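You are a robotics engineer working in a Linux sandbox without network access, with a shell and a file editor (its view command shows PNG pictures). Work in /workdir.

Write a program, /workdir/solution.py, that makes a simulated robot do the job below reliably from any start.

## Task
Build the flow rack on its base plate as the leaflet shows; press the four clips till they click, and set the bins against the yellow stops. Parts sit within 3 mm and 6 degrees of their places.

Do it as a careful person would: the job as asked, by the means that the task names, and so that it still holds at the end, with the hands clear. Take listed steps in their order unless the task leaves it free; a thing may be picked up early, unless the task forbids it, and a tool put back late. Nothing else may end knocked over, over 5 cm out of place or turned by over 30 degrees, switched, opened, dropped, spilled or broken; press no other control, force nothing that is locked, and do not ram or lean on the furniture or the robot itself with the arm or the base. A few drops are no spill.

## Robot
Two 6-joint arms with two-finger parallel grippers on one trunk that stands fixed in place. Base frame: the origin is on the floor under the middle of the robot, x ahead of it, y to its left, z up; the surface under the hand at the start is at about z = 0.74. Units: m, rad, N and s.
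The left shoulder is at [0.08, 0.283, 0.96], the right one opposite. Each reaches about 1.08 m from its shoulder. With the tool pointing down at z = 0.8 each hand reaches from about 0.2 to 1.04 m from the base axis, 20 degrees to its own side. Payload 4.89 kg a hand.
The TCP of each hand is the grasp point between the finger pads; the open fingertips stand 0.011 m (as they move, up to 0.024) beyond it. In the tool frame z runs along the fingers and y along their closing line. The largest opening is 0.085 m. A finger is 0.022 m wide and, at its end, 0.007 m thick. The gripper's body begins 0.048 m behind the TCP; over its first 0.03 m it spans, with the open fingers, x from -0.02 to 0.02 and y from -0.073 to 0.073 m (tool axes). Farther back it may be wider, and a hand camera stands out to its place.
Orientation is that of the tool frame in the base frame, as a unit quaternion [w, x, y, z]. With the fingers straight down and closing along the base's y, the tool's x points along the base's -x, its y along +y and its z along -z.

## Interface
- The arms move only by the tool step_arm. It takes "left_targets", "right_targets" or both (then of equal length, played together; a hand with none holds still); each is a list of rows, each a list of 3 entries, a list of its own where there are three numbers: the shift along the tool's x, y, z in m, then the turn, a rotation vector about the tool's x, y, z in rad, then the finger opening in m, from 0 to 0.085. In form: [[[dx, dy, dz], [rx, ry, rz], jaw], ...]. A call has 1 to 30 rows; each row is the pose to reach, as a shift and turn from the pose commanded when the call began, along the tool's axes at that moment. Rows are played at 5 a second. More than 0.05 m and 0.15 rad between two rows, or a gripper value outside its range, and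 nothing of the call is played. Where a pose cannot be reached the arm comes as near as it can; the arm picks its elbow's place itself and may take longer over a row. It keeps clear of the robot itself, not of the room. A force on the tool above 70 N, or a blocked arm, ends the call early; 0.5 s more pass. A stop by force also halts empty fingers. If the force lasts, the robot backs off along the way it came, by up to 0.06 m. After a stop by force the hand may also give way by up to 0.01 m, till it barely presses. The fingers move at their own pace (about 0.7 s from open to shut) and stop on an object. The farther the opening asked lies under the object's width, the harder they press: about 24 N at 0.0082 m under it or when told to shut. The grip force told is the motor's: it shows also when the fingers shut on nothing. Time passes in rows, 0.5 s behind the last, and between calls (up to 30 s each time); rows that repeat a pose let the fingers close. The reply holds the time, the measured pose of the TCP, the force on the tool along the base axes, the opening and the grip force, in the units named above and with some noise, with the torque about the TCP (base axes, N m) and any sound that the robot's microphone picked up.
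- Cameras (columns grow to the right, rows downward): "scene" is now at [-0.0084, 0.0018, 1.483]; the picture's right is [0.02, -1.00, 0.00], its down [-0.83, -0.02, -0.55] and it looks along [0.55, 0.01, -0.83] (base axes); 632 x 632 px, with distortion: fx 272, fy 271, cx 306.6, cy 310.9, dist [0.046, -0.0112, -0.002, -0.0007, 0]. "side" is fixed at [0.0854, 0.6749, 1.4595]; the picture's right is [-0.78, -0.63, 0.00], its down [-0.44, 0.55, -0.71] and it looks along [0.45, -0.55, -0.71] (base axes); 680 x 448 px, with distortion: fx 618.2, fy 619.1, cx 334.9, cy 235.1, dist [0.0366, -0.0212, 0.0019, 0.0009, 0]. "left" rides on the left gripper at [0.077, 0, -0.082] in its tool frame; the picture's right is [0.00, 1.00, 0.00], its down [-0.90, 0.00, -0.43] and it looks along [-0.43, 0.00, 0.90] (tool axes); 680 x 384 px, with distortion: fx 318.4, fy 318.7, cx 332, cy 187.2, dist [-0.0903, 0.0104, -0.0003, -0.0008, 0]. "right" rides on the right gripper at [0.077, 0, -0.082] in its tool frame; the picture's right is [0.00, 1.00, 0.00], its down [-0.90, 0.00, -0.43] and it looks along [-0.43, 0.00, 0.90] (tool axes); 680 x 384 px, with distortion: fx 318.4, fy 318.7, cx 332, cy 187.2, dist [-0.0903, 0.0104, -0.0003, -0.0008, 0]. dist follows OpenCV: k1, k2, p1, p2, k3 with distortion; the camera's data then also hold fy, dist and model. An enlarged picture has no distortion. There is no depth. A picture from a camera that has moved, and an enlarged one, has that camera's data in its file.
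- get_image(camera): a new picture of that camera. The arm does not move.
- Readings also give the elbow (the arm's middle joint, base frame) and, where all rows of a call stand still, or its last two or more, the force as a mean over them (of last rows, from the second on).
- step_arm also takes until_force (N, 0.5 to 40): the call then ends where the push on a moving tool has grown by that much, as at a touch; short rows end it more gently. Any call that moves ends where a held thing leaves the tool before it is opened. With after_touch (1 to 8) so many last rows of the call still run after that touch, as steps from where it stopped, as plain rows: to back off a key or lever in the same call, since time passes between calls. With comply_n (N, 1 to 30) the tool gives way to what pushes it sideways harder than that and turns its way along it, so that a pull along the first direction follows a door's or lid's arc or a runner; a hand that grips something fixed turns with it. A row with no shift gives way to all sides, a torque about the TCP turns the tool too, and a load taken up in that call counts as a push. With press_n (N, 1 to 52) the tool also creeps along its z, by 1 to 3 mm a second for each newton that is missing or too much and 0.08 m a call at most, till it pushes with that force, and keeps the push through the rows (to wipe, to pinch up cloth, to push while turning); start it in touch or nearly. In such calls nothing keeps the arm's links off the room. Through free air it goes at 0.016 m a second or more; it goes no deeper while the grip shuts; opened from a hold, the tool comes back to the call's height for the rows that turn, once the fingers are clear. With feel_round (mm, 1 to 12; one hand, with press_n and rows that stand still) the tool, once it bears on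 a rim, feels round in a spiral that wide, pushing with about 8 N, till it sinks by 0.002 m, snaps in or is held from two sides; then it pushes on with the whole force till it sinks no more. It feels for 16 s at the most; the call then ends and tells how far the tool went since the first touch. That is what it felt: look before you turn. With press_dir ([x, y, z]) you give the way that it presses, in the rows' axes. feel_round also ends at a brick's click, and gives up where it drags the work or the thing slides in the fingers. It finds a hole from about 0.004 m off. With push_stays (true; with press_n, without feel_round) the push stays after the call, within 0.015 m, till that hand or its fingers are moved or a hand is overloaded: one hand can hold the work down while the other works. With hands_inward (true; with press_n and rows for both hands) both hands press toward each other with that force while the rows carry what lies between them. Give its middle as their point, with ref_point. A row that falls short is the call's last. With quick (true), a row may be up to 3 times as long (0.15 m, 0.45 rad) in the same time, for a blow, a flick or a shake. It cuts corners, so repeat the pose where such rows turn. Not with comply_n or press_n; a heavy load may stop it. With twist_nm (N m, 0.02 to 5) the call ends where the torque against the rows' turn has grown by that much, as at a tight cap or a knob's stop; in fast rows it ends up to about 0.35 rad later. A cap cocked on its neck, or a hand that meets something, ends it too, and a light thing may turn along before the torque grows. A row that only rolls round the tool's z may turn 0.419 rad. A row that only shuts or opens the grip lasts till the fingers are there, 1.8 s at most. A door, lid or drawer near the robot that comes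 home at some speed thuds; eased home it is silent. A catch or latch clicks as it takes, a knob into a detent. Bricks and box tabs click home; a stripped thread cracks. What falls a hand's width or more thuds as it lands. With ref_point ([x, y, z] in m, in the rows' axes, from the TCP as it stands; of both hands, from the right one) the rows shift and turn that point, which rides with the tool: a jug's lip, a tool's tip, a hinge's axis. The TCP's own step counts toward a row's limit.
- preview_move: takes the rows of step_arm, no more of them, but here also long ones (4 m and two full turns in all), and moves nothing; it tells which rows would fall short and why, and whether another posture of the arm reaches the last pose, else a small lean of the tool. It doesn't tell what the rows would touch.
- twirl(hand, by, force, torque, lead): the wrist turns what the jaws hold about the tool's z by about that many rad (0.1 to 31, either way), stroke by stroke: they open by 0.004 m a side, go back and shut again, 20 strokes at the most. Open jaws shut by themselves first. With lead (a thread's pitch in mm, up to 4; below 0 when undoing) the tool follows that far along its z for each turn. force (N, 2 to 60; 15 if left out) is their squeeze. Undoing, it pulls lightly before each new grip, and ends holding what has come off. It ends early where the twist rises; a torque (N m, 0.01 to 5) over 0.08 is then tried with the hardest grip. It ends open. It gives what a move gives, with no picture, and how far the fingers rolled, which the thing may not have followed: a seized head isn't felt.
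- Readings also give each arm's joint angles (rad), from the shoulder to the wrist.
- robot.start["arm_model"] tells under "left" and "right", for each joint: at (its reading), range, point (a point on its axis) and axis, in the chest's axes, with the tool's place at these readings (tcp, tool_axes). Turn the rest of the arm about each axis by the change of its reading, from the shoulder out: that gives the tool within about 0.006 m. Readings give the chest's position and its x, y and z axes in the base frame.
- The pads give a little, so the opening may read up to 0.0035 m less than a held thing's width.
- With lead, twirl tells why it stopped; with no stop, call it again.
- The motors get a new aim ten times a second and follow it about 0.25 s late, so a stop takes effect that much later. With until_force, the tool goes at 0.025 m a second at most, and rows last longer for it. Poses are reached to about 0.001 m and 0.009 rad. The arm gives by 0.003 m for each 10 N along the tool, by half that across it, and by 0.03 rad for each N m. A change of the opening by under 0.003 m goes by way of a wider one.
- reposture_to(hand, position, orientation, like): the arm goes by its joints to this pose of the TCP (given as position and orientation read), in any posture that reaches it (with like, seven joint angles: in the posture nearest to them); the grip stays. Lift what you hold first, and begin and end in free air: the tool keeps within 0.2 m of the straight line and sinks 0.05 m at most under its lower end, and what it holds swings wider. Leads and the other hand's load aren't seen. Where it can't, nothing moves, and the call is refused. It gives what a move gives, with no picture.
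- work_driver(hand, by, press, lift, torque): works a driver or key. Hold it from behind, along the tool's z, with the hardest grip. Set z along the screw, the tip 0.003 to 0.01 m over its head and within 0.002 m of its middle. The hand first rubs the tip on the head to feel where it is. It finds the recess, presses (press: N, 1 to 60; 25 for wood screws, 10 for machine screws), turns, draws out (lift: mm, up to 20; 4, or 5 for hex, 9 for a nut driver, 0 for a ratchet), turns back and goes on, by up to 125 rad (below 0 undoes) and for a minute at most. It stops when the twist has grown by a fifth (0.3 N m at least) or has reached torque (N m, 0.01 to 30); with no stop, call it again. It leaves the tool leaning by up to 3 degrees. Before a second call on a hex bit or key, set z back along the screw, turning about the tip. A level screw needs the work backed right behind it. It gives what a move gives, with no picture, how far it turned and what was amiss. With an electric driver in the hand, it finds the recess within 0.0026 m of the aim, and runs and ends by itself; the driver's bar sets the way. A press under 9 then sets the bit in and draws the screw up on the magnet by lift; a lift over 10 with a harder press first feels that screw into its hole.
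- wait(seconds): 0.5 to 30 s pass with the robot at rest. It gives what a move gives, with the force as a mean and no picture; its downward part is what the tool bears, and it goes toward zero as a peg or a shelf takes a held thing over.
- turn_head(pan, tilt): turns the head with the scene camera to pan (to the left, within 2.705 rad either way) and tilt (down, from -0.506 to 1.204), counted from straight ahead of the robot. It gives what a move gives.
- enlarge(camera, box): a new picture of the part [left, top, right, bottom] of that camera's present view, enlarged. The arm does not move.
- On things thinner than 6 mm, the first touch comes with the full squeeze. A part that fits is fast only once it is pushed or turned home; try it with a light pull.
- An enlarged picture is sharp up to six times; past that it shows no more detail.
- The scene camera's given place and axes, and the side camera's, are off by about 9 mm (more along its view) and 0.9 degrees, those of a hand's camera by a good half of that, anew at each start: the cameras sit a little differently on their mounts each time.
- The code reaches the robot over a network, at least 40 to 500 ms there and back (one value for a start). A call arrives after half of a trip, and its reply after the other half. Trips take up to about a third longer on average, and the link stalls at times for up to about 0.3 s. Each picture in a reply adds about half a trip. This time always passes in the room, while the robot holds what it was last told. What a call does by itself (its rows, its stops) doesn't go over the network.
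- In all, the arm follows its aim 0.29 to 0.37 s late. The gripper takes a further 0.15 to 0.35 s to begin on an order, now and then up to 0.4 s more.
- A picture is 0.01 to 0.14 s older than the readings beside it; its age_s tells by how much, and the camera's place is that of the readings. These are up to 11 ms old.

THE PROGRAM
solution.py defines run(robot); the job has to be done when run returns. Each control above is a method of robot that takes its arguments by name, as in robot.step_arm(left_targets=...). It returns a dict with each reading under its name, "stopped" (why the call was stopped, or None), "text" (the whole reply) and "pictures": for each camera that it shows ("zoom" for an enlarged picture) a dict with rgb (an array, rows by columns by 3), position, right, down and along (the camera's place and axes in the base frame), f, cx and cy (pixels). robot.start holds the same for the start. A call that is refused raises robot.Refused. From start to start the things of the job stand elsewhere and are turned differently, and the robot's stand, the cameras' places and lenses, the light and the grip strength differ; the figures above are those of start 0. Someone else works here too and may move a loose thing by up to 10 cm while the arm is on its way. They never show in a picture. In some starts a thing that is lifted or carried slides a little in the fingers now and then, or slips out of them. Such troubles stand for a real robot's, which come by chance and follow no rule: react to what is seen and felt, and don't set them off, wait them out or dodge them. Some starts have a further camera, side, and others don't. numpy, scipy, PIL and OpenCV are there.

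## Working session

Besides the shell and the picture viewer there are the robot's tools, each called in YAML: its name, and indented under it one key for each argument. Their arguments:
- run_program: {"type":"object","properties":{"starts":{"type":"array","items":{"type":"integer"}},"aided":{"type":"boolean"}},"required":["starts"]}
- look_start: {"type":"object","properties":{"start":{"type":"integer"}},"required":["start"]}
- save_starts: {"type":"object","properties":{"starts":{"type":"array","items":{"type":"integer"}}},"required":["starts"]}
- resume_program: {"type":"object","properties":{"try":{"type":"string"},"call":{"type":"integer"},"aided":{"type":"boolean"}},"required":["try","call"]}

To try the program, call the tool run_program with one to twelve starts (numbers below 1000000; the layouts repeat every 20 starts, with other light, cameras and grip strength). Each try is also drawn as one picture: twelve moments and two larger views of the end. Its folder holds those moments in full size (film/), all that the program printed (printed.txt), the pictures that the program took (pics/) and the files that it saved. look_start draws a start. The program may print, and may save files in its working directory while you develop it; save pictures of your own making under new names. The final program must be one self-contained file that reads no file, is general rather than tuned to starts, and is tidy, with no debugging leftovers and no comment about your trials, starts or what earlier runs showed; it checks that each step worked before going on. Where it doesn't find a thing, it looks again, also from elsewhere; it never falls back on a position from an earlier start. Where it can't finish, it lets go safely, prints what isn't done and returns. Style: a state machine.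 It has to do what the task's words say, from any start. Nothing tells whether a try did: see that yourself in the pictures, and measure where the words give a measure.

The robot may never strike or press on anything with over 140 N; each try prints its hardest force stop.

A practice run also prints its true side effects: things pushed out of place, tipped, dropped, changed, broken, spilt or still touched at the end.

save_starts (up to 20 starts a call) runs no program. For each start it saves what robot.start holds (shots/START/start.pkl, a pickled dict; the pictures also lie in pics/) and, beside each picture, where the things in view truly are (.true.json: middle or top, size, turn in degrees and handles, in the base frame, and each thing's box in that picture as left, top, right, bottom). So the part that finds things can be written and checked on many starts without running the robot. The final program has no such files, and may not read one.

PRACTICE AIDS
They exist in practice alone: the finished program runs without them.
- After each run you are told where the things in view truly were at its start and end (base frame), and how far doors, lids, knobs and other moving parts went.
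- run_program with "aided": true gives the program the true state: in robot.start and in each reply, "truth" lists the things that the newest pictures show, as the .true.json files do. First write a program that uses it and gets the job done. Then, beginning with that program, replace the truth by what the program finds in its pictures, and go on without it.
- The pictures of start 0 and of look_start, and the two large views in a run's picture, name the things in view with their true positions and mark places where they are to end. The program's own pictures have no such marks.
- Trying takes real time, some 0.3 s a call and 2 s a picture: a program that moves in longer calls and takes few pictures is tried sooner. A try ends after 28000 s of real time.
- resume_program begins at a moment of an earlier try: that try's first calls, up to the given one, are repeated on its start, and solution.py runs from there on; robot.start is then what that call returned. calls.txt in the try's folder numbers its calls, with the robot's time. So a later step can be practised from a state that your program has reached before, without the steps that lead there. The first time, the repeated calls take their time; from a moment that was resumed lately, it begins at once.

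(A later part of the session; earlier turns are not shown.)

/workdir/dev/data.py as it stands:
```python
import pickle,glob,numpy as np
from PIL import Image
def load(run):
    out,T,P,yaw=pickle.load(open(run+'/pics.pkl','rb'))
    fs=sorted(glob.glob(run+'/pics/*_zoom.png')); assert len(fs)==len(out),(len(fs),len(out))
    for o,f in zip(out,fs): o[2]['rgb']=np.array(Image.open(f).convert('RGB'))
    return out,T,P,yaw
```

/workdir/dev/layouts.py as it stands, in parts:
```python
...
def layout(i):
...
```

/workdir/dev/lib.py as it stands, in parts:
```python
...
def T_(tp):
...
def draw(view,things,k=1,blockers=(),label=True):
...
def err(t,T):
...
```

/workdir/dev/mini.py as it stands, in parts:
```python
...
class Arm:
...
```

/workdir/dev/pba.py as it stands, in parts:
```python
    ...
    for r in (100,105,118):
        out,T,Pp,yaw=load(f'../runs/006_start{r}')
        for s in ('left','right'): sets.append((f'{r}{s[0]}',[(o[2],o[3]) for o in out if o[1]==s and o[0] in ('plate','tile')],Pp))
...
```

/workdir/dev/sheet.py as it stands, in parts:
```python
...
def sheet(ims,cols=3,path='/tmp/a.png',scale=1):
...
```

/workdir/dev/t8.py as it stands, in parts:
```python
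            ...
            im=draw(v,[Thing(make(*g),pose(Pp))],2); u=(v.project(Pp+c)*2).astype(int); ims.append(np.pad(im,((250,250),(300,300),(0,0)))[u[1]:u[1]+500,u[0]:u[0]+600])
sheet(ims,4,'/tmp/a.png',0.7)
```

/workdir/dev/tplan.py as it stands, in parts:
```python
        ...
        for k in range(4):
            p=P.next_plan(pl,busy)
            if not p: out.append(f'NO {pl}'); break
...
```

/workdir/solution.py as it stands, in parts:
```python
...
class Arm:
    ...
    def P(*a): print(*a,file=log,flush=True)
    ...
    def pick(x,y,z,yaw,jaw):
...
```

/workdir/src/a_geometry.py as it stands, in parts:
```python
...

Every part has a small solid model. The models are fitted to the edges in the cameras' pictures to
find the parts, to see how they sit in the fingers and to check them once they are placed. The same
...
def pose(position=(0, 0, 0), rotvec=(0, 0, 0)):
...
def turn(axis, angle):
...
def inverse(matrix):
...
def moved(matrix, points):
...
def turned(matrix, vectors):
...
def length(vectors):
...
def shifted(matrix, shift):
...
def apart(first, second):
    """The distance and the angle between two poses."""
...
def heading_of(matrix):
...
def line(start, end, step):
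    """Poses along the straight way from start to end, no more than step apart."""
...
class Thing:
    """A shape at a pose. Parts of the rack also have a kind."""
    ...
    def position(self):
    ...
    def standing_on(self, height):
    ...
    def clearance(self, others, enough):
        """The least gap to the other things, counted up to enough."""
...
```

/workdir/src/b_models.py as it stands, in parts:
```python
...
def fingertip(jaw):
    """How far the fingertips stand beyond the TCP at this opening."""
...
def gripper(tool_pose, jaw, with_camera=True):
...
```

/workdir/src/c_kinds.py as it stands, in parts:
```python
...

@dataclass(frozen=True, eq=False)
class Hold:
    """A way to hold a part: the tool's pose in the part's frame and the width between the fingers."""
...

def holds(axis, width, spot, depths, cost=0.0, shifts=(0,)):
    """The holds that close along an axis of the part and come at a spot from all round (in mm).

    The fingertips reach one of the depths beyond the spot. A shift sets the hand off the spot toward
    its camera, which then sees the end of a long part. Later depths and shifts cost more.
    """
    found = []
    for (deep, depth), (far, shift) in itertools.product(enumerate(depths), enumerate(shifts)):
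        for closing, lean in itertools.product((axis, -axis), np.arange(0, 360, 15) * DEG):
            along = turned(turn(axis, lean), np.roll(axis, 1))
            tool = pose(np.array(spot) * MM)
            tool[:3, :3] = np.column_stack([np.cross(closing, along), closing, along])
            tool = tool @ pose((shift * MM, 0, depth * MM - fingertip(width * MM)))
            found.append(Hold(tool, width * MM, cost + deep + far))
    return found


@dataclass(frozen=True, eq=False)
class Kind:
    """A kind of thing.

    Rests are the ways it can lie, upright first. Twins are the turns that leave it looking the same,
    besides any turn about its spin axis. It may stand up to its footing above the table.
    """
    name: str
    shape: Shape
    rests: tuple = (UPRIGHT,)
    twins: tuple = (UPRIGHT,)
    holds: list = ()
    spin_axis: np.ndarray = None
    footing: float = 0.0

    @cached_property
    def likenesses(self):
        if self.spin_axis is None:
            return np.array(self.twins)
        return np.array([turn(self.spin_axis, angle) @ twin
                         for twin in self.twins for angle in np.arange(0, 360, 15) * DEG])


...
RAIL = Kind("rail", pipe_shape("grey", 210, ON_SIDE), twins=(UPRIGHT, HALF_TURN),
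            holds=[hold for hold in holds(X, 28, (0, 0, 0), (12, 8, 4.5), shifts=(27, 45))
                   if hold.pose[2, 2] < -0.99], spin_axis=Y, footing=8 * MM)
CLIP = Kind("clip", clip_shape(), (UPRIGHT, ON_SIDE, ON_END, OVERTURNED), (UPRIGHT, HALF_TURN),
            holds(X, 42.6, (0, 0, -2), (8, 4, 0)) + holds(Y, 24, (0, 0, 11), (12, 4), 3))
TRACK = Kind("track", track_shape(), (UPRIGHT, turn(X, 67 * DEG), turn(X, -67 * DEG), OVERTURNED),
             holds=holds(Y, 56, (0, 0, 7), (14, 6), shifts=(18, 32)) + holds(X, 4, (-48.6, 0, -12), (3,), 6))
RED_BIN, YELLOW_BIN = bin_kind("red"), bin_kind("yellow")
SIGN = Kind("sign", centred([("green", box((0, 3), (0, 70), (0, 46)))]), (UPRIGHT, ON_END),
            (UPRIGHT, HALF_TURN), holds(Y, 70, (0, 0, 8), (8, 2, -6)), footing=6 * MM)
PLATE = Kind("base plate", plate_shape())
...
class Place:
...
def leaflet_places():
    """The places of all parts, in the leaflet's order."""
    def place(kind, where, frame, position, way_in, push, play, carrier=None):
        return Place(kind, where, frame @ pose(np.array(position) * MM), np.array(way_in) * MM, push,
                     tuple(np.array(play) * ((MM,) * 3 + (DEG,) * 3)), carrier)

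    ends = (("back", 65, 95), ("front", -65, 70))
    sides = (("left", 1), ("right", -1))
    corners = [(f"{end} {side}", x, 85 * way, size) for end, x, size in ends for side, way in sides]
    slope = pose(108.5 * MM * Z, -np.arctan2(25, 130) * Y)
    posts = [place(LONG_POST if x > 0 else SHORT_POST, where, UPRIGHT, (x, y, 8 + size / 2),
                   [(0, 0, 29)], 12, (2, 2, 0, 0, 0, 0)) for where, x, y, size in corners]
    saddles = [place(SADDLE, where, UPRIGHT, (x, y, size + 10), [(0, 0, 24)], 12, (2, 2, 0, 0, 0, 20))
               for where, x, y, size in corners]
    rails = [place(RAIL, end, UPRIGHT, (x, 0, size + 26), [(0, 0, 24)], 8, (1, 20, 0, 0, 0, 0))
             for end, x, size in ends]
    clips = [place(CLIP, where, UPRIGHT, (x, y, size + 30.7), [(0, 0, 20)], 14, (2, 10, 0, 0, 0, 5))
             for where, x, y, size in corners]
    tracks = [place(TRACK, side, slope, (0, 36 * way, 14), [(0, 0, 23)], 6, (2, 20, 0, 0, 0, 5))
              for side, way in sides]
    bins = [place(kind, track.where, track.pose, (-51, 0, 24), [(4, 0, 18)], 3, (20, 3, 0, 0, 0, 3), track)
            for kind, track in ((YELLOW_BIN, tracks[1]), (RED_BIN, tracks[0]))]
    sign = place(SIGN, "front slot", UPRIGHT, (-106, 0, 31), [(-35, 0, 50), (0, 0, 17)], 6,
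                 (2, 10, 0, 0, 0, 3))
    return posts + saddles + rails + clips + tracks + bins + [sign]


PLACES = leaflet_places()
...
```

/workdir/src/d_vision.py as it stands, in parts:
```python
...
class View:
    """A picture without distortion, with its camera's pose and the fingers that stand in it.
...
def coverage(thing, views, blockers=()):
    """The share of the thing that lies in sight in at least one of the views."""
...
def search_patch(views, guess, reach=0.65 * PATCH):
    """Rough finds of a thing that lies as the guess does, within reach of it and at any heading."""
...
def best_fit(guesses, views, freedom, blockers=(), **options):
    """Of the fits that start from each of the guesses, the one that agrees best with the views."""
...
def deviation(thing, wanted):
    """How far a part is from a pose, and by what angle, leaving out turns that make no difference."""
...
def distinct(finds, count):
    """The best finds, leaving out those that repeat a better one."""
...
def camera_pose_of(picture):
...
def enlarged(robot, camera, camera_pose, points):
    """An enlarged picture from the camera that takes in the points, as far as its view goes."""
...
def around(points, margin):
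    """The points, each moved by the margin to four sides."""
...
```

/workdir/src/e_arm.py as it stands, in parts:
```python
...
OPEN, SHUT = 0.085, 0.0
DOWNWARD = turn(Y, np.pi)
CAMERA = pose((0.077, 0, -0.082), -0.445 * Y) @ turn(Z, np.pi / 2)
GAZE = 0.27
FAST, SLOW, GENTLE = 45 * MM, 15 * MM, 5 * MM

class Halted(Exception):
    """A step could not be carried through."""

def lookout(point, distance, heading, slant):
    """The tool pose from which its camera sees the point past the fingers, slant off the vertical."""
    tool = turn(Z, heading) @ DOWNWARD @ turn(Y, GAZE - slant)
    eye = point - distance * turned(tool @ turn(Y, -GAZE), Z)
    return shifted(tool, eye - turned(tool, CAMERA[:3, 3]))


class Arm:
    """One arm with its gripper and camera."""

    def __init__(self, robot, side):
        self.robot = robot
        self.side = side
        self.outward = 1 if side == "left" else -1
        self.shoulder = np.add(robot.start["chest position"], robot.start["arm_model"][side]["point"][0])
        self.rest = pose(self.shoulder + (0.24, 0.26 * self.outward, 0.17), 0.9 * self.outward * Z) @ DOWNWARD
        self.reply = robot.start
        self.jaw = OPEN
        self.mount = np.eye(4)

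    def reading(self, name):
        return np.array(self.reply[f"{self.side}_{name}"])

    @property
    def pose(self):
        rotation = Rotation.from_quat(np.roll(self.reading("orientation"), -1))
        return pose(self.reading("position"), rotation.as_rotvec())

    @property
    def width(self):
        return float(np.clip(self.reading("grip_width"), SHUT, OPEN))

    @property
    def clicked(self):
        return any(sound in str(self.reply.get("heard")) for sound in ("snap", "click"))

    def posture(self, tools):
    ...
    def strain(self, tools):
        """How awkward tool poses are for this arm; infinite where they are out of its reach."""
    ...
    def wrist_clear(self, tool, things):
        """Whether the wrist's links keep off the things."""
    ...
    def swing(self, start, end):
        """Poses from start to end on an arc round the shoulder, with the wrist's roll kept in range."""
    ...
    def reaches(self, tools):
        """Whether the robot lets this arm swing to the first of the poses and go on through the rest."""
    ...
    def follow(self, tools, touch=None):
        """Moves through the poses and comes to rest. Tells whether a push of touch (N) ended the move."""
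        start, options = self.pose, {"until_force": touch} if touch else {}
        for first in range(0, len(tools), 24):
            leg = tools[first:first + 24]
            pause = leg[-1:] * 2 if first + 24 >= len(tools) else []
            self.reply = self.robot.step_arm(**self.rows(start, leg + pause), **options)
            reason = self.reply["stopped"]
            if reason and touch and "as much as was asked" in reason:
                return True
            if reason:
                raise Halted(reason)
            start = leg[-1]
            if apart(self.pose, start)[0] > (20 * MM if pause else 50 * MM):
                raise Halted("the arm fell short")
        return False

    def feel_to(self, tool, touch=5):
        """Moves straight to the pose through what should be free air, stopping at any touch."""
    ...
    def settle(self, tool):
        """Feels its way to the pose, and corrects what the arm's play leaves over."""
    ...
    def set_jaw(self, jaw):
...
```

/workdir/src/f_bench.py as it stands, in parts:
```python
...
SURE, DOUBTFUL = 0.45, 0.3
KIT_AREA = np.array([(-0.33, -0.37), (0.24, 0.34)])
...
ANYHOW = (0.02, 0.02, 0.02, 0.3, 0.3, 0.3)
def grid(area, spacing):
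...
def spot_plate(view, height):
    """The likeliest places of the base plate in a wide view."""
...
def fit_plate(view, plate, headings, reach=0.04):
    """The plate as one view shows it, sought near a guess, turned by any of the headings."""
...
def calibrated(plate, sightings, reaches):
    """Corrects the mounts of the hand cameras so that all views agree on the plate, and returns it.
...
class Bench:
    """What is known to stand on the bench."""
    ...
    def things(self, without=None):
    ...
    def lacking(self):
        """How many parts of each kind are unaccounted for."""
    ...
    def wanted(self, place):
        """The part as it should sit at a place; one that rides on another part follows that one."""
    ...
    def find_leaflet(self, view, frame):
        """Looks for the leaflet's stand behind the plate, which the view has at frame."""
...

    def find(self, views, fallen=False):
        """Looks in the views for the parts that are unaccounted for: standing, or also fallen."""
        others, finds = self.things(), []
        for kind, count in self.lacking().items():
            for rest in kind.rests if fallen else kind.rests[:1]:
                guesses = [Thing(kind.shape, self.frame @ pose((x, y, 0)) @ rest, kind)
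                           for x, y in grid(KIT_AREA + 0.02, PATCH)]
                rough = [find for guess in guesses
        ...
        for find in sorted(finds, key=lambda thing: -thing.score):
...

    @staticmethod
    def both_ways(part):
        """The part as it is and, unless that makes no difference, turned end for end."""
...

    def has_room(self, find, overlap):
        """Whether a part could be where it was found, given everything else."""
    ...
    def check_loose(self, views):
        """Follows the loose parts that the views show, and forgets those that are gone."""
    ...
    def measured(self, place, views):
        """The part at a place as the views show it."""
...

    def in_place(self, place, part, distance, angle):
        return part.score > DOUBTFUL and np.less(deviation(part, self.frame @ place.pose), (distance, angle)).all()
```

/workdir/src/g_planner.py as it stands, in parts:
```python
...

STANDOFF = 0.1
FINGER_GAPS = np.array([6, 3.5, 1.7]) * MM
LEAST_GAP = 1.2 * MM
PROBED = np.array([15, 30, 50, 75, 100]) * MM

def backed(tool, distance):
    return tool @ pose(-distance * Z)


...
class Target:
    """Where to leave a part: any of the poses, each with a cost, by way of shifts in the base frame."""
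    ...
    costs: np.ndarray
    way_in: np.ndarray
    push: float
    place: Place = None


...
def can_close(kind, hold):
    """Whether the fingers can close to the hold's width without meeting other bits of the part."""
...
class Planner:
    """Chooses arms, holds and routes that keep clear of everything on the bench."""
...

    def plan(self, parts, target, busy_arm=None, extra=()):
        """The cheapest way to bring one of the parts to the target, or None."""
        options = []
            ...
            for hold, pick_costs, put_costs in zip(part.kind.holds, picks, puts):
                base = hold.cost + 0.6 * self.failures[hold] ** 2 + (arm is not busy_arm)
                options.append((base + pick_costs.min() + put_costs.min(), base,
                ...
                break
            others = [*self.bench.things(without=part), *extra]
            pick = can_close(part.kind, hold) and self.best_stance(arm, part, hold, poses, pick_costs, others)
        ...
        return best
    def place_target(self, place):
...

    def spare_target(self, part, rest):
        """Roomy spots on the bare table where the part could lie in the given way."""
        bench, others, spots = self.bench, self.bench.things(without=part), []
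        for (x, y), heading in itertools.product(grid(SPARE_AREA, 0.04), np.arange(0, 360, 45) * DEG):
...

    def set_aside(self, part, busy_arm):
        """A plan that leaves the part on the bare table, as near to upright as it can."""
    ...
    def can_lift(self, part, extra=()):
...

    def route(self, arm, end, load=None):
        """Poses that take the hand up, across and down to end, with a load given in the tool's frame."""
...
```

```bash
cd /workdir && python3 - <<'EOF'
p='/workdir/src/c_kinds.py'; s=open(p).read()
old=s[s.index("def holds("):s.index("@dataclass(frozen=True, eq=False)\nclass Kind")]
s=s.replace(old,'''def holds(axis, width, spot, depths, cost=0.0, shifts=(0,)):
    """The holds that close along an axis of the part and come at a spot from all round (in mm).

    The fingertips reach one of the depths beyond the spot. A shift sets the hand along the part toward
    its camera's side, so that the camera sees the end of a long part. Later depths and shifts cost more.
    """
    found, lengthwise = [], np.cross(axis, Z)
    for (deep, depth), (far, shift) in itertools.product(enumerate(depths), enumerate(shifts)):
        for closing, lean in itertools.product((axis, -axis), np.arange(0, 360, 15) * DEG):
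            along = turned(turn(axis, lean), -Z)
            to_camera = np.cross(closing, along)
            tips = np.add(spot, depth * along + shift * np.sign(to_camera @ lengthwise) * lengthwise) * MM
            tool = pose(tips - fingertip(width * MM) * along)
            tool[:3, :3] = np.column_stack([to_camera, closing, along])
            found.append(Hold(tool, width * MM, cost + 1.5 * deep + far))
    return found


''')
s=s.replace('''shifts=(27, 45))
                   if hold.pose[2, 2] < -0.99]''','''shifts=(27, 42, 12, 0, -20))
                   if hold.pose[2, 2] < -0.9]''')
s=s.replace("holds(Y, 56, (0, 0, 7), (14, 6), shifts=(18, 32))","holds(Y, 56, (0, 0, 7), (14, 6, 1), shifts=(18, 32, 0))")
s=s.replace("36 * way","36.3 * way")
open(p,'w').write(s)
p='/workdir/src/g_planner.py'; s=open(p).read()
s=s.replace("[6, 3.5, 1.7]","[6, 3.5, 1.5]").replace("LEAST_GAP = 1.2 * MM","LEAST_GAP = 1.0 * MM")
open(p,'w').write(s)
EOF
cd dev && python3 tplan.py 2 8 13 9 10; python3 - <<'EOF'
from layouts import *
F,th=layout(8)
for t in th:
    if t.kind in (RAIL,TRACK): print(t.kind.name,(inverse(F)@t.pose)[:3,3]*1000,np.degrees(heading_of(inverse(F)@t.pose)))
EOF
```

```text
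2 82 lllllllllr[ASIDE track h0 0/0 g6/6]r[ASIDE yellow bin h0 0/0 g6/6]r[ASIDE yellow bin h0 0/0 g6/6]r[ASIDE yellow bin h0 0/0 g6/6]lll[track h0 0/11 g6/2]rrr[sign h0 30/30 g6/6]
8 84 lrrrrllrr[ASIDE yellow bin h0 0/0 g6/6]r[ASIDE track h0 0/0 g6/6]r[ASIDE track h0 0/0 g6/6]r[ASIDE track h0 0/0 g6/6]r[ASIDE track h0 0/0 g6/6]r[ASIDE track h0 0/0 g6/6]r[ASIDE track h0 0/0 g6/6]r[ASIDE track h0 0/0 g6/6]r[clip h3 0/0 g6/6]rr[track h0 0/11 g6/2]rrr[sign h0 30/30 g6/6]
13 68 rrrrrrrrrr[ASIDE track h0 0/0 g6/6]r[ASIDE red bin h0 0/0 g6/6]r[ASIDE track h0 0/0 g6/6]r[ASIDE clip h0 0/0 g6/6]rrr[track h0 0/11 g6/2]rrr[sign h0 30/30 g6/6]
9 2 lr[cream post h0 15/15 g6/6]rrlllrll[rail h2 15/0 g4/6]llr[track h0 15/26 g6/2]rrr[sign h0 30/30 g6/6]
10 3 lllrrrrrrl[rail h3 15/0 g6/6]llr[track h0 0/11 g6/2]rrr[sign h0 30/30 g6/6]
rail [ -27.1609 -127.9863   14.    ] 90.0
rail [ -10.1903 -160.5132   20.    ] 90.0
track [  0.4163 255.9727  19.    ] 3.0000000000000004
track [  -8.7761 -251.0229   19.    ] -4.999999999999998
```

```bash
cd /workdir/dev && python3 - <<'EOF'
from layouts import *
class R: pass
for i in (2,13,8):
    r=R(); r.start=pickle.load(open(f'../shots/{i}/start.pkl','rb'))
    F,th=layout(i); b=Bench(Thing(PLATE.shape,F,PLATE)); b.loose=[t for t in th if t.kind in (RAIL,TRACK)]
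    b.leaflet=Thing(LEAFLET.shape,F@pose((.26,0,.134)),LEAFLET)
    arms=[Arm(r,s) for s in ('left','right')]; P=Planner(b,arms)
    for pl in PLACES[:8]: b.placed[pl]=b.wanted(pl)
    for t in b.loose:
        if t.kind is RAIL:
            t0=time.time(); p=P.can_lift(t); print(i,(inverse(F)@t.pose)[:3,3].round(3),p and (p.hold.cost,p.pick.cost),[bool(P.can_lift(t,[b.wanted(PLACES[k])])) for k in (8,9)],round(time.time()-t0,1))
    if i==8:
        t=[t for t in b.loose if t.kind is RAIL][1]
        h=[h for h in RAIL.holds if h.cost==3 and h.pose[2,2]<-.99 and h.pose[2,3]>0.018][0]; print(h.pose[:3,3],can_close(RAIL,h))
        for a in (-45,-30,-22,-15,15,22,30,45):
            tool=t.pose@turn(Y,a*DEG)@h.pose
            print(a,[round(1000*gripper(tool,0.031).clearance([o],.009),1) for o in b.things(t) if o not in b.placed.values()])
EOF
```

```text
2 [-0.01   0.159  0.02 ] (0.0, np.float64(0.6770035923703076)) [True, True] 0.3
2 [ 0.01  -0.066  0.022] (1.0, np.float64(2.0631354210519035)) [False, True] 6.9
13 [-0.01   0.159  0.02 ] (0.0, np.float64(0.624217283962613)) [True, True] 0.3
13 [ 0.043 -0.044  0.022] (1.0, np.float64(0.29971857093482396)) [False, True] 3.5
8 [-0.027 -0.128  0.014] None [False, False] 3.5
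8 [-0.01  -0.161  0.02 ] None [False, False] 5.8
[0.     0.027  0.0194] True
-45 [9.0, 9.0, np.float64(-1.3), 9.0, 9.0, 9.0, 9.0, np.float64(-1.4)]
-30 [9.0, 9.0, np.float64(2.1), 9.0, 9.0, np.float64(3.6), 9.0, np.float64(-1.1)]
-22 [9.0, 9.0, np.float64(4.6), 9.0, 9.0, np.float64(0.7), 9.0, np.float64(4.9)]
-15 [9.0, 9.0, np.float64(7.1), 9.0, 9.0, np.float64(-1.4), 9.0, 9.0]
15 [9.0, 9.0, np.float64(7.1), 9.0, 9.0, np.float64(-8.3), 9.0, 9.0]
22 [np.float64(6.4), 9.0, np.float64(4.6), 9.0, 9.0, np.float64(-10.2), 9.0, 9.0]
30 [np.float64(3.0), 9.0, np.float64(2.1), 9.0, 9.0, np.float64(-11.4), 9.0, 9.0]
45 [np.float64(-0.6), 9.0, np.float64(-1.3), 9.0, 9.0, np.float64(-12.5), 9.0, 9.0]
```

```bash
cd /workdir && python3 - <<'EOF'
p='/workdir/src/g_planner.py'; s=open(p).read()
s=s.replace('''    def plan(self, parts, target, busy_arm=None, extra=()):
        """The cheapest way to bring one of the parts to the target, or None."""''','''    def plan(self, parts, target, things):
        """The cheapest way to bring one of the parts to the target, clear of the things, or None."""''')
s=s.replace("(arm is not busy_arm)","arm.resting")
s=s.replace("others = [*self.bench.things(without=part), *extra]","others = [thing for thing in things if thing is not part]")
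s=s.replace('''    def spare_target(self, part, rest):
        """Roomy spots on the bare table where the part could lie in the given way."""
        bench, others, spots = self.bench, self.bench.things(without=part), []''','''    def spare_target(self, part, rest, keep_off):
        """Roomy spots on the bare table where the part could lie in the given way."""
        bench, others, spots = self.bench, [*self.bench.things(without=part), *keep_off], []''')
old=s[s.index("    def set_aside("):s.index("    def route(")]
s=s.replace(old,'''    def set_aside(self, part, keep_off=()):
        """A plan that leaves the part on the bare table, as near to upright as it can."""
        targets = (self.spare_target(part, rest, keep_off) for rest in part.kind.rests)
        return first_of(self.plan([part], target, self.bench.things()) for target in targets if len(target.poses))

    def can_lift(self, part, besides=()):
        poses = part.pose @ part.kind.likenesses
        return self.plan([part], Target(poses, np.zeros(len(poses))), [*self.bench.things(), *besides]) is not None

    def in_the_way(self, target):
        """The loose parts that lie where a place's part goes in, or that it would shut in."""
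        wanted = self.bench.wanted(target.place)
        path = [wanted.at(shifted(wanted.pose, shift))
                for shift in (0 * Z, *target.way_in, target.way_in[0] + 0.03 * Z)]
        return [part for part in self.bench.loose
                if part.clearance(path, 3 * MM) < 2 * MM
                or (part.clearance([self.bench.plate], 0.02) < 0.01
                    and not self.can_lift(part, [wanted]) and self.can_lift(part))]

    def next_plan(self, place):
        """A plan that fills the place, or else one that clears the way for it or turns its part up."""
        bench, target = self.bench, self.place_target(place)
        blocking, hands = sorted(self.in_the_way(target), key=lambda part: -part.top), []
        parts = [part for part in blocking or bench.loose if part.kind is place.kind]
        if len(blocking) < 2 and (plan := self.plan(parts, target, bench.things())):
            return plan
        movable = [part for part in bench.loose if self.can_lift(part)]
        if plan := self.plan(parts, target, [thing for thing in bench.things() if thing not in movable]):
            hands = [gripper(backed(stance.tool, distance), stance.jaw)
                     for stance in (plan.pick, plan.put) for distance in (0, *PROBED)]
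            blocking += [part for part in movable if part is not plan.part
                         and part.clearance(hands, FINGER_GAPS[0]) < LEAST_GAP]
        return first_of(self.set_aside(part, hands) for part in blocking + parts if part in movable)

''')
s=s.replace('''    way_in: np.ndarray
    push: float
    place: Place = None''','''    way_in: tuple = (0.015 * Z,)
    push: float = 3
    place: Place = None''')
s=s.replace('''def backed(tool, distance):''','''def first_of(options):
    return next(filter(None, options), None)


def backed(tool, distance):''')
open(p,'w').write(s)
p='/workdir/src/e_arm.py'; s=open(p).read()
s=s.replace('''    @property
    def clicked(self):''','''    @property
    def resting(self):
        return apart(self.pose, self.rest)[0] < 0.03

    @property
    def clicked(self):''')
open(p,'w').write(s)
EOF
cd dev && sed -i 's/P.next_plan(pl,busy)/P.next_plan(pl)/' tplan.py && python3 tplan.py 2 8 13 0
```

```text
2 17 lllrllrll[rail h1 0/0 g4/6]llrr[track h0 0/11 g6/2]rll[sign h0 30/30 g6/6]
8 36 lrrrlllrr[ASIDE track h0 0/0 g6/6]r[rail h3 30/0 g6/6]l[rail h3 0/0 g6/6]r[clip h3 45/45 g2/6]rr[track h0 0/11 g6/2]rll[sign h0 30/30 g6/6]
13 6 rrrrlrrrl[rail h1 0/0 g6/6]llrr[track h0 0/11 g6/2]rll[sign h0 30/30 g6/6]
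0 18 llrrllrrlll[ASIDE clip h3 0/0 g6/6]rlr[track h0 0/11 g6/2]lrr[sign h0 30/30 g6/6]
```

```bash
cd /workdir && python3 - <<'EOF'
p='/workdir/src/e_arm.py'; s=open(p).read()
old=s[s.index("def lookout("):s.index("class Arm:")]
s=s.replace(old,"")
s=s.replace('''    @property
    def clicked(self):
        return any(sound in str(self.reply.get("heard")) for sound in ("snap", "click"))

''','''    def bearing(self, point):
        x, y, _ = point - self.shoulder
        return np.arctan2(y, x)

    def lookout(self, point, distance, heading, slant):
        """The tool pose from which the camera sees the point past the fingers, slanting outward."""
        lean = turned(turn(Z, self.bearing(point)), -slant * Y)
        tool = pose(rotvec=lean) @ turn(Z, heading) @ DOWNWARD @ turn(Y, GAZE)
        eye = point - distance * turned(tool @ turn(Y, -GAZE), Z)
        return shifted(tool, eye - turned(tool, CAMERA[:3, 3]))

''')
s=s.replace('''        self.mount = np.eye(4)
''','''        self.mount = np.eye(4)
        self.clicked = False
''')
s=s.replace('''            reason = self.reply["stopped"]
''','''            self.clicked |= any(sound in str(self.reply.get("heard")) for sound in ("snap", "click"))
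            reason = self.reply["stopped"]
''')
open(p,'w').write(s)

p='/workdir/src/c_kinds.py'; s=open(p).read()
s=s.replace("    footing: float = 0.0\n","    footings: tuple = (0.0,)\n").replace("It may stand up to its footing above the table.","Footings are the heights above the table where it may be laid out.")
s=s.replace("footing=8 * MM","footings=(0, 6 * MM, 8 * MM)").replace("footing=6 * MM","footings=(3 * MM,)")
open(p,'w').write(s)

p='/workdir/src/f_bench.py'; s=open(p).read()
old=s[s.index("    def find(self"):s.index("    @staticmethod")]
s=s.replace(old,'''    def candidates(self, kind, rest, views, fallen):
        """Things in the views that look like a part lying in the given way."""
        guesses = [Thing(kind.shape, self.frame @ pose((x, y, 0)) @ rest, kind) for x, y in grid(KIT_AREA + 0.02, PATCH)]
        height = self.level + (2 * MM if fallen else np.mean(kind.footings))
        rough = [find for guess in guesses for find in search_patch(views, guess.standing_on(height))]
        for find in distinct([find for find in rough if self.has_room(find, 10 * MM)], 6 + 4 * self.lacking()[kind]):
            if fallen:
                yield best_fit(self.both_ways(find), views, ANYHOW, self.things(), reaches=(6, 4, 2.5, 1.5, 1))
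                continue
            for footing in kind.footings:
                found = best_fit(self.both_ways(find.standing_on(self.level + footing)), views, ON_LEVEL, self.things())
                if not footing or found.clearance(self.things(), 0.01) < 2 * MM:
                    yield found

    def find(self, views, fallen=False):
        """Looks in the views for the parts that are unaccounted for: upright, or lying anyhow."""
        finds = [find for kind in self.lacking() for rest in (kind.rests if fallen else kind.rests[:1])
                 for find in self.candidates(kind, rest, views, fallen)]
        for find in sorted(finds, key=lambda thing: -thing.score):
            if (find.score > SURE and self.lacking()[find.kind] and self.has_room(find, 2.5 * MM)
                    and coverage(find, views, self.things()) > 0.5):
                self.loose.append(find)

''')
old=s[s.index("    def in_place("):]
s=s.replace(old,'''    def in_place(self, place, part, distance=2 * MM):
        off = deviation(part, self.frame @ place.pose)
        return part.score > DOUBTFUL and np.less(off, (distance, 4 * DEG)).all()

    def check_placed(self, views):
        """Takes back the placed parts that the views show to be off, with all that was put on them."""
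        for place, part in list(self.placed.items()):
            if place in self.placed and coverage(part, views, self.things(without=part)) > 0.5:
                self.placed[place] = self.measured(place, views)
                if not self.in_place(place, self.placed[place], 2.7 * MM):
                    self.take_back(place)

    def take_back(self, place):
        wanted, part = self.wanted(place), self.placed.pop(place)
        if part.score > SURE:
            self.loose.append(part)
        for later in PLACES[PLACES.index(place):]:
            if later in self.placed and self.wanted(later).clearance([wanted], 2 * MM) < MM:
                self.take_back(later)
''')
open(p,'w').write(s)
EOF
cat > src/h_job.py <<'EOF'


# ------------------------------------------------------------------------------- the state machine

TABLE_HEIGHT = 0.74
HEAD_TURNS = ((0, 0.9), (-0.5, 0.9), (0.5, 0.9))
CALIBRATION_VIEWS = ((-1.6, 0.15, 0), (0, 0.45, 0.12), (0, -0.1, -0.12), (1.6, 0.15, 0))
SURVEY_POINTS = ((0.11, 0.15), (-0.06, 0.13), (-0.22, 0.15), (-0.22, -0.17), (-0.06, -0.15), (0.11, -0.17))
WIGGLES = np.array([(0, 0, 0), (0, 0, 0), (1.5, 0, 0), (-1.5, 0, 0), (0, 1.5, 0), (0, -1.5, 0)]) * MM
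HOVER = 0.02 * Z
IN_FINGERS = (0.015, 0.0005, 0.015, 0, 0.3, 0.02)
MOST_ROUNDS, MOST_SURVEYS, MOST_HALTS = 14, 3, 60


class State(Enum):
    FIND_PLATE = auto()
    CALIBRATE = auto()
    SURVEY = auto()
    CHOOSE = auto()
    APPROACH = auto()
    GRASP = auto()
    CARRY = auto()
    ALIGN = auto()
    SEAT = auto()
    RELEASE = auto()
    PRESS = auto()
    VERIFY = auto()
    RECOVER = auto()
    SEARCH = auto()
    INSPECT = auto()
    WITHDRAW = auto()
    END = auto()


class Job:
    """The state machine. Each state is a method of the same name that returns the next state."""

    def __init__(self, robot):
        self.robot = robot
        self.arms = [Arm(robot, "left"), Arm(robot, "right")]
        self.arm = self.arms[0]
        self.bench = None
        self.planner = None
        self.plan = None
        self.load = None
        self.trouble_spots = []
        self.rounds = Counter()
        self.surveys = Counter()
        self.seatings = 0

    def run(self):
        state, halts = State.FIND_PLATE, 0
        while state is not State.END and halts < MOST_HALTS + 5:
            try:
                state = getattr(self, state.name.lower())()
            except (Halted, self.robot.Refused) as trouble:
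                print(f"{self.place or 'rack'}, {state.name.lower()}: {trouble}")
                halts += 1
                state = State.RECOVER if halts < MOST_HALTS else State.WITHDRAW
        undone = [str(place) for place in PLACES if not self.bench or place not in self.bench.placed]
        print(f"Not done: {', '.join(undone)}." if undone else "The flow rack is built.")

    @property
    def place(self):
        """The first place in the leaflet's order that is still empty."""
        return self.bench and first_of(place for place in PLACES if place not in self.bench.placed)

    # Moving and looking

    def engage(self, arm):
        """Gives the bench to one arm; the other goes to rest."""
        for other in self.arms:
            if other is not arm and not other.resting:
                self.travel(other.rest, other)
        self.arm = arm or self.arm

    def travel(self, tool, arm=None):
        arm = arm or self.arm
        arm.follow(self.planner.route(arm, tool, self.load))

    def go_to_best(self, options):
        """Goes to the cheapest of the options (cost, arm, tool pose) that is in reach, if any."""
        options = [(cost + arm.strain(tool) + arm.resting, arm, tool) for cost, arm, tool in options]
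        for cost, arm, tool in sorted(options, key=lambda option: option[0]):
            if np.isfinite(cost) and self.planner.is_free(arm, tool):
                self.engage(arm)
                if arm.reaches([tool]):
                    self.travel(tool)
                    return True
        return False

    def look(self, point, distance, heading, slant, outline, arms=None):
        """Views of the outline from about the given side of the point: one, or none if out of reach."""
        options = [(15 * abs(more), arm, arm.lookout(point, distance, heading + about, slant + more))
                   for arm in arms or self.arms for more in (0, 0.15, -0.15, 0.3, -0.3, 0.5)
                   for about in ((0,) if arms else (0, np.pi))]
        if not self.go_to_best(options):
            return []
        if self.arm.jaw < OPEN:
            self.arm.set_jaw(OPEN)
        return [self.arm.view(outline)]

    def look_closely(self, point, radius):
        """Views of the point from two sides."""
        heading = heading_of(self.bench.frame) + 0.7 * self.rounds[self.place]
        return [view for turn_by, slant in ((0, 0.35), (np.pi / 2, -0.15))
                for view in self.look(point, 0.33, heading + turn_by, slant, around(point, radius))]

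    def scene_view(self, camera_pose, points):
        picture = enlarged(self.robot, "scene", camera_pose, points)
        return View(picture, camera_pose_of(picture))

    # Getting to know the bench

    def find_plate(self):
        for arm in self.arms:
            if not arm.resting:
                raised = shifted(arm.pose, (arm.rest[2, 3] - arm.pose[2, 3]) * Z)
                arm.follow(line(arm.pose, raised, FAST) + arm.swing(raised, arm.rest))
        picture = self.robot.start["pictures"]["scene"]
        for head in (None, *HEAD_TURNS):
            if head:
                self.robot.turn_head(pan=head[0], tilt=head[1])
                picture = self.robot.get_image(camera="scene")["pictures"]["scene"]
            wide = self.scene_view(camera_pose_of(picture), around((0.65, 0, TABLE_HEIGHT), 0.55))
            for find in spot_plate(wide, TABLE_HEIGHT):
                close = self.scene_view(wide.pose, around([find.position, find.position + 0.2 * Z], 0.42))
                plate = fit_plate(close, find, np.arange(4) * np.pi / 2)
                if plate.score > SURE:
                    self.bench = Bench(plate.standing_on(TABLE_HEIGHT))
                    self.bench.find_leaflet(close, plate.pose)
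                    self.planner = Planner(self.bench, self.arms)
                    return State.CALIBRATE
        return State.END

    def calibrate(self):
        bench, sightings = self.bench, []
        plate = bench.plate
        for arm in self.arms:
            bearing = arm.bearing(plate.position)
            for turn_by, slant, aside in CALIBRATION_VIEWS:
                point = plate.position + turned(turn(Z, bearing), aside * Y)
                for view in self.look(point, 0.4, bearing + turn_by, slant, around(plate.corners, 0.03), [arm]):
                    seen = fit_plate(view, plate, [0] if sightings else np.arange(4) * np.pi / 2)
                    if seen.score > DOUBTFUL:
                        sightings.append((arm, view, seen.pose))
                        plate = seen
        if min(sum(arm is other for other, _, _ in sightings) for arm in self.arms) < 3:
            self.bench = None
            raise Halted("the hand cameras do not see the base plate well enough")
        plate = calibrated(plate, sightings, (1.5, 2, 1, 0.7))
        bench.leaflet = bench.leaflet.at(plate.pose @ inverse(bench.frame) @ bench.leaflet.pose)
        bench.plate = plate
        return State.SURVEY

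    def survey(self):
        bench, count = self.bench, self.surveys[self.place]
        self.surveys[self.place] += 1
        views = []
        for x, y in SURVEY_POINTS[::self.arm.outward]:
            outline = moved(bench.frame, box((-115, 115), (-205, 205), (0,)) + (x, y, 0))
            views += self.look(outline.mean(0), 0.42, heading_of(bench.frame), (0.1, 0.4, -0.25)[count % 3], outline)
        bench.leaflet = fit(bench.leaflet, views, ON_LEVEL, bench.things(without=bench.leaflet), (12, 8, 4, 2))
        self.take_stock(views)
        if bench.lacking() and count == 0:
            return State.SURVEY
        return State.CHOOSE

    def take_stock(self, views):
        """Brings the knowledge of the bench up to date with the views."""
        self.bench.check_placed(views)
        self.bench.check_loose(views)
        self.bench.find(views)
        self.bench.find(views, fallen=True)

    # Bringing one part to its place

    def choose(self):
        place = self.place
        if place is None:
            return State.INSPECT
        if not any(part.kind is place.kind for part in self.bench.loose):
            return State.SURVEY if self.surveys[place] < MOST_SURVEYS else State.WITHDRAW
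        self.rounds[place] += 1
        if self.rounds[place] > MOST_ROUNDS:
            return State.WITHDRAW
        while plan := self.planner.next_plan(place):
            self.engage(plan.arm)
            refused = [stance.tool for stance in (plan.pick, plan.put) if not plan.arm.reaches(
                [backed(stance.tool, STANDOFF), stance.tool, shifted(stance.tool, STANDOFF * Z)])]
            if not refused:
                self.plan = plan
                return State.APPROACH
            self.planner.refusals[plan.arm] += refused
        return State.SURVEY if self.surveys[place] < MOST_SURVEYS else State.WITHDRAW

    def approach(self):
        arm, bench, plan = self.arm, self.bench, self.plan
        self.trouble_spots = [plan.part.position]
        arm.jaw = OPEN
        self.travel(backed(plan.pick.tool, STANDOFF))
        view = arm.view(around(plan.part.corners, 0.05))
        bench.loose.remove(plan.part)
        seen = best_fit(bench.both_ways(plan.part), [view], ON_LEVEL, bench.things())
        if seen.score < max(0.6 * plan.part.score, DOUBTFUL):
            print(f"{self.place}: the {seen.kind.name} is not where it was")
            return State.SEARCH
        bench.loose.append(seen)
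        known = len(bench.loose)
        bench.check_loose([view])
        if len(bench.loose) < known:
            return State.SEARCH
        shift = seen.pose @ inverse(plan.part.pose)
        pick = self.planner.stance(arm, seen.at(shift @ plan.pick.part_pose), plan.hold, bench.things(without=seen))
        if not pick or apart(pick.tool, plan.pick.tool)[1] > 10 * DEG:
            return State.CHOOSE
        plan.part, plan.pick = seen, pick
        return State.GRASP

    def grasp(self):
        arm, plan = self.arm, self.plan
        self.planner.failures[plan.hold] += 1
        arm.jaw = plan.pick.jaw
        arm.follow(line(arm.pose, backed(plan.pick.tool, STANDOFF), SLOW))
        arm.feel_to(backed(plan.pick.tool, 0.035), touch=4)
        arm.settle(plan.pick.tool)
        x, _, z = moved(inverse(arm.pose), plan.pick.tool[:3, 3])
        arm.set_jaw(SHUT)
        if not -4 * MM < arm.width - plan.hold.width < 2.5 * MM or arm.width < MM:
            raise Halted(f"the fingers closed to {arm.width / MM:.0f} mm")
        self.planner.failures[plan.hold] -= 1
        self.bench.loose.remove(plan.part)
        self.load = plan.part.at(pose((x, 0, z)) @ inverse(plan.hold.pose))
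        self.seatings, arm.clicked = 0, False
        return State.CARRY

    def put_tool(self, shift):
        """The tool pose that has the load at a shift from where it is to be left."""
        return shifted(self.plan.put.part_pose, shift) @ inverse(self.load.pose)

    def carry(self):
        self.travel(self.put_tool(self.plan.target.way_in[0] + HOVER))
        return State.ALIGN

    def align(self):
        arm, plan, tool = self.arm, self.plan, self.arm.pose
        expected = self.load.at(tool @ self.load.pose)
        view = arm.view(around(expected.corners, 0.012))
        slides = itertools.product((0, -6 * MM, 6 * MM), (0, 6 * MM, 12 * MM), (0, -0.15, 0.15))
        guesses = [expected.at(tool @ pose((x, 0, z), angle * Y) @ self.load.pose) for x, z, angle in slides]
        seen = best_fit(guesses, [view], IN_FINGERS, reaches=(3, 2, 1.2, 0.7), axes=tool)
        if seen.score > DOUBTFUL:
            self.load = seen.at(inverse(tool) @ seen.pose)
        hold = Hold(inverse(self.load.pose), plan.hold.width)
        put = self.planner.stance(arm, seen.at(plan.put.part_pose), hold, self.bench.things(), plan.target.way_in)
        if put:
            plan.put = put
        elif plan.target.place and apart(hold.pose, plan.hold.pose)[0] > 2 * MM:
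            raise Halted("the part has slid too far in the fingers")
        return State.SEAT

    def seat(self):
        arm, target = self.arm, self.plan.target
        wiggle = turned(self.bench.frame, WIGGLES[self.seatings])
        up = self.bench.wanted(target.place).pose[:3, 2] if target.place else Z
        run_up = target.way_in[-1] - (target.way_in[-1] @ up) * up
        for shift in target.way_in[:-1]:
            arm.feel_to(self.put_tool(shift))
        arm.settle(self.put_tool(target.way_in[-1] + wiggle))
        near, beyond = (self.put_tool(run_up + wiggle + height * up) for height in (3 * MM, -(4 + target.push) * MM))
        arm.follow(line(arm.pose, near, GENTLE) + line(near, beyond, 2 * MM), touch=target.push)
        short = (arm.pose - self.put_tool(run_up))[:3, 3] @ up
        if target.place and short > 2.5 * MM and not arm.clicked:
            print(f"{self.place}: stopped {short / MM:.0f} mm above its place")
            arm.follow(line(arm.pose, shifted(arm.pose, target.way_in[-1] - run_up - short * up), SLOW))
            arm.follow(line(arm.pose, self.put_tool(target.way_in[0] + HOVER), SLOW))
            self.seatings += 1
            if self.seatings == len(WIGGLES):
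                raise Halted("the part does not go in")
            return State.ALIGN
        if length(run_up) > MM:
            arm.follow(line(arm.pose, shifted(arm.pose, -1.75 * run_up), 1.5 * MM), touch=3)
        return State.RELEASE

    def release(self):
        arm, place = self.arm, self.plan.target.place
        arm.set_jaw(self.plan.put.jaw)
        self.load = None
        self.trouble_spots = [self.plan.put.part_pose[:3, 3]]
        arm.follow(line(arm.pose, backed(arm.pose, STANDOFF), SLOW))
        if place is None:
            return State.SEARCH
        return State.PRESS if place.kind is CLIP and not arm.clicked else State.VERIFY

    def press(self):
        """Presses a part that stands in its place home, with the shut fingers."""
        wanted = self.bench.wanted(self.place)
        home = np.append(wanted.position[:2], wanted.top + fingertip(SHUT))
        options = [(0, arm, pose(home + 0.04 * Z, (arm.bearing(home) + about) * Z) @ DOWNWARD)
                   for arm in self.arms for about in (0, 1.5, -1.5)]
        if not self.go_to_best(options):
            raise Halted("no hand can press the part")
        arm = self.arm
        arm.set_jaw(SHUT)
        above = arm.pose
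        arm.follow(line(above, shifted(above, -0.06 * Z), GENTLE), touch=1.5 * self.place.push)
        short = arm.pose[2, 3] - home[2]
        arm.follow(line(arm.pose, shifted(above, 0.04 * Z), SLOW))
        arm.set_jaw(OPEN)
        if abs(short) > 2 * MM and not arm.clicked:
            raise Halted(f"the part's top is {short / MM:.0f} mm off")
        return State.VERIFY

    def verify(self):
        arm, bench, place = self.arm, self.bench, self.place
        wanted = bench.wanted(place)
        part = bench.measured(place, [arm.view(around(wanted.corners, 0.02))])
        if not bench.in_place(place, part):
            part = bench.measured(place, self.look_closely(wanted.position, wanted.shape.radius + 0.02))
        if bench.in_place(place, part):
            bench.placed[place] = part
            self.planner.failures.clear()
            return State.CHOOSE
        print(f"{place}: not seen in its place")
        if part.score > SURE:
            bench.loose.append(part)
            return State.CHOOSE
        return State.SEARCH

    # Troubles and the end

    def let_go(self):
        """Sets down what the hand holds, right where it is, and backs the hand out."""
        arm = self.arm
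        if self.load and arm.width > MM:
            arm.follow(line(arm.pose, shifted(arm.pose, (self.bench.level - arm.pose[2, 3]) * Z), GENTLE), touch=4)
        self.load = None
        if arm.jaw == SHUT:
            arm.set_jaw(min(arm.width + 8 * MM, OPEN))
        if self.bench and not self.planner.is_free(arm, arm.pose):
            arm.follow(line(arm.pose, backed(arm.pose, STANDOFF), SLOW))

    def recover(self):
        arm, plan = self.arm, self.plan
        if self.bench is None:
            return State.FIND_PLATE
        if not self.surveys:
            return State.CALIBRATE
        if self.load and arm.width > MM and plan.target.place:
            plan.put, plan.target = plan.pick, Target(plan.pick.part_pose[None], np.zeros(1))
            self.seatings = 0
            return State.CARRY
        if self.load:
            self.trouble_spots.insert(0, arm.pose[:3, 3])
        self.let_go()
        return State.SEARCH

    def search(self):
        bench, place = self.bench, self.place
        while self.trouble_spots:
            spot = np.append(self.trouble_spots.pop(0)[:2], bench.level + 0.03)
            views = self.look_closely(spot, 0.13)
            if place and bench.lacking()[place.kind]:
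                part = bench.measured(place, views)
                if part.score > SURE and coverage(part, views) > 0.6 and bench.in_place(place, part):
                    return State.PRESS if place.push > 10 else State.VERIFY
            self.take_stock(views)
            if not bench.lacking():
                return State.CHOOSE
        return State.SURVEY if self.surveys[place] < MOST_SURVEYS else State.CHOOSE

    def inspect(self):
        self.bench.check_placed(self.look_closely(moved(self.bench.frame, np.array([-0.02, 0, 0.11])), 0.125))
        return State.WITHDRAW if self.place is None else State.CHOOSE

    def withdraw(self):
        self.let_go()
        if self.bench:
            self.engage(None)
        return State.END


def run(robot):
    Job(robot).run()
EOF
python3 - <<'EOF'
p='/workdir/src/g_planner.py'; s=open(p).read()
old=s[s.index("    def route("):]
s=s.replace(old,'''    def is_free(self, arm, tool, load=None):
        """Whether the hand and its load, given in the tool's frame, are well above and off everything."""
        things = self.bench.things()
        floor = max([self.bench.level + 0.03] + [part.top for part in self.bench.loose]) + 0.015
        bodies = [gripper(tool, max(arm.width, arm.jaw))] + ([load.at(tool @ load.pose)] if load else [])
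        return arm.wrist_clear(tool, things) and all(
            body.bottom > floor and body.clearance(things, BERTH) >= BERTH for body in bodies)

    def route(self, arm, end, load=None):
        """Poses that take the hand up, across and down to end."""
        start = arm.pose
        for height in np.arange(min(start[2, 3], end[2, 3]), self.bench.level + 0.5, 0.015):
            first, last = (shifted(tool, max(height - tool[2, 3], 0) * Z) for tool in (start, end))
            across = arm.swing(first, last)
            if all(self.is_free(arm, tool, load) for tool in [first, last, *across]):
                return line(start, first, BRISK) + across + line(last, end, BRISK)
        raise Halted("there is no free route")
''').replace("STANDOFF = 0.1\n","STANDOFF = 0.1\nBERTH = 0.02\n")
open(p,'w').write(s)
p='/workdir/src/e_arm.py'; s=open(p).read()
s=s.replace("FAST, SLOW, GENTLE = 45 * MM, 15 * MM, 5 * MM","FAST, BRISK, SLOW, GENTLE = 45 * MM, 25 * MM, 15 * MM, 5 * MM")
open(p,'w').write(s)
EOF
cd dev && cat > t9.py <<'EOF'
from pba import *
class A: pass
ims=[]
for r in (100,105,118):
    out,T,Pp,yaw=load(f'../runs/006_start{r}')
    wide,close=[View(o[2],camera_pose_of(o[2])) for o in out[:2]]
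    t0=time.time(); f=spot_plate(wide,0.74); print([(x.position[:2].round(3),round(np.degrees(heading_of(x.pose))),round(x.score,2)) for x in f],round(time.time()-t0,1))
    pl=[fit_plate(close,x,np.arange(4)*np.pi/2) for x in f]; print([(x.position.round(3),round(np.degrees(heading_of(x.pose))),round(x.score,2)) for x in pl],round(time.time()-t0,1),Pp)
    b=Bench(pl[0].standing_on(.74)); b.find_leaflet(wide,f[0].pose); print('leaflet',b.leaflet.score,(inverse(b.frame)@b.leaflet.pose)[:3,3],np.degrees(heading_of(inverse(b.frame)@b.leaflet.pose)))
    ims.append(draw(close,[pl[0],b.leaflet]))
    arms={s:A() for s in ('left','right')}; S=[]; plate=b.plate
    for a in arms.values(): a.mount=np.eye(4)
    def V(o): 
        told=camera_pose_of(o[2]); told[:3,3]=moved(T_(o[3]),CAMERA[:3,3]); return View(o[2],told,[gripper(T_(o[3]),0.085,False)],arms[o[1]].mount)
    for o in out:
        if o[0]=='plate': v=V(o); plate=fit_plate(v,plate,[0] if S else np.arange(4)*np.pi/2); S.append((arms[o[1]],v,plate.pose)); print(round(plate.score,2),end=' ')
    plate=calibrated(plate,S,(1.5,2,1,.7)); print(plate.position,np.degrees(heading_of(plate.pose)),plate.score,round(time.time()-t0,1))
    b.leaflet=b.leaflet.at(plate.pose@inverse(b.frame)@b.leaflet.pose); b.plate=plate
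    vs=[V(o) for o in out if o[0]=='tile']
    b.leaflet=fit(b.leaflet,vs,ON_LEVEL,b.things(b.leaflet),(12,8,4,2)); b.find(vs); print(round(time.time()-t0,1),b.lacking())
    print('; '.join(f"{t.kind.name} {t.score:.2f} {abs(err(t,T)[:3]).max():.1f}/{err(t,T)[3]}" for t in b.loose))
    ims+=[draw(vs[k],b.things()) for k in (1,5)]
sheet(ims,3,'/tmp/a.png',0.8)
EOF
python3 t9.py | sed 's/np.float64//g;s/array//g'
```

```text
[(([0.55 , 0.064]), 1, (0.78)), (([0.545, 0.062]), -179, (0.57)), (([ 0.894, -0.496]), 71, (0.39))] 5.4
[(([0.539, 0.061, 0.749]), 0, 0.8), (([0.539, 0.061, 0.749]), 0, 0.8), (([ 0.892, -0.496,  0.739]), 73, 0.32)] 5.9 [0.546 0.06  0.74 ]
leaflet 0.8197139434500114 [0.266  0.0568 0.134 ] -13.64562214902871
0.79 0.89 0.89 0.91 0.84 0.89 0.91 0.93 [0.546  0.0602 0.7403] 0.11724202369460225 0.8962329091480469 7.7
27.0 Counter()
rail 0.90 0.3/-0.1; cream post 0.89 0.8/0.0; red bin 0.88 0.4/0.4; cream post 0.87 0.8/0.0; sign 0.86 0.4/0.3; track 0.83 1.0/0.5; yellow bin 0.79 0.5/0.1; track 0.79 0.5/0.1; saddle 0.79 0.3/0.1; clip 0.78 71.8/25.0; clip 0.76 0.5/0.5; blue post 0.75 0.4/0.0; clip 0.75 300.1/-10.4; rail 0.72 0.4/-0.1; saddle 0.71 0.4/-0.0; saddle 0.71 0.4/0.3; saddle 0.71 0.3/0.4; clip 0.67 196.8/-50.3; blue post 0.61 0.7/0.0
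[(([ 0.497, -0.352]), 1, (0.81)), (([ 0.799, -0.291]), -113, (0.38)), (([ 0.94 , -0.293]), -99, (0.38))] 2.5
[(([ 0.495, -0.353,  0.738]), 1, 0.8), (([ 0.798, -0.274,  0.74 ]), -102, 0.12), (([ 0.931, -0.288,  0.744]), -99, 0.08)] 3.0 [ 0.496 -0.34   0.74 ]
leaflet 0.7313004664625709 [ 0.2478 -0.0082  0.134 ] -11.49805508918382
0.85 0.89 0.9 0.9 0.77 0.92 0.9 0.9 [ 0.497  -0.3399  0.7399] 0.1705116656348695 0.9074370201360918 4.9
23.6 Counter()
rail 0.89 1.9/-0.0; cream post 0.87 0.9/0.0; cream post 0.82 1.0/0.0; track 0.81 1.0/0.3; red bin 0.79 0.9/0.1; blue post 0.78 0.6/0.0; saddle 0.74 0.6/0.3; blue post 0.73 1.6/0.0; track 0.73 1.6/0.3; clip 0.72 0.6/-0.1; saddle 0.72 0.5/1.0; yellow bin 0.70 1.3/0.4; clip 0.70 283.1/15.7; saddle 0.70 0.3/-0.5; clip 0.69 60.0/-6.6; clip 0.67 206.8/-5.4; saddle 0.66 1.5/0.9; sign 0.62 0.6/0.3; rail 0.47 3.7/-1.2
[(([ 0.491, -0.286]), 0, (0.78)), (([ 0.79 , -0.293]), -102, (0.45)), (([ 0.935, -0.305]), -102, (0.42))] 2.1
[(([ 0.476, -0.277,  0.755]), 0, 0.8), (([ 0.783, -0.291,  0.736]), -99, 0.14), (([ 0.922, -0.303,  0.741]), -99, 0.09)] 2.5 [ 0.496 -0.29   0.74 ]
leaflet 0.6318498409452025 [ 0.2418 -0.0834  0.134 ] -8.590214799142151
0.86 0.92 0.9 0.91 0.82 0.91 0.9 0.91 [ 0.4956 -0.2897  0.7391] 0.46511043380452327 0.9150905332483893 4.4
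22.9 Counter()
yellow bin 0.83 0.9/0.3; clip 0.76 220.4/-8.6; cream post 0.75 1.6/0.0; saddle 0.73 1.2/0.5; blue post 0.73 0.9/0.0; rail 0.71 0.9/-0.1; track 0.67 1.1/0.2; saddle 0.66 0.9/2.0; cream post 0.65 1.8/0.0; track 0.65 0.9/0.5; clip 0.63 1.4/-0.1; red bin 0.62 0.9/1.0; saddle 0.61 2.4/0.4; clip 0.61 355.2/-88.4; saddle 0.60 0.9/2.1; rail 0.59 0.9/0.5; sign 0.57 1.6/0.6; blue post 0.55 0.9/0.0; clip 0.51 101.6/7.0
```

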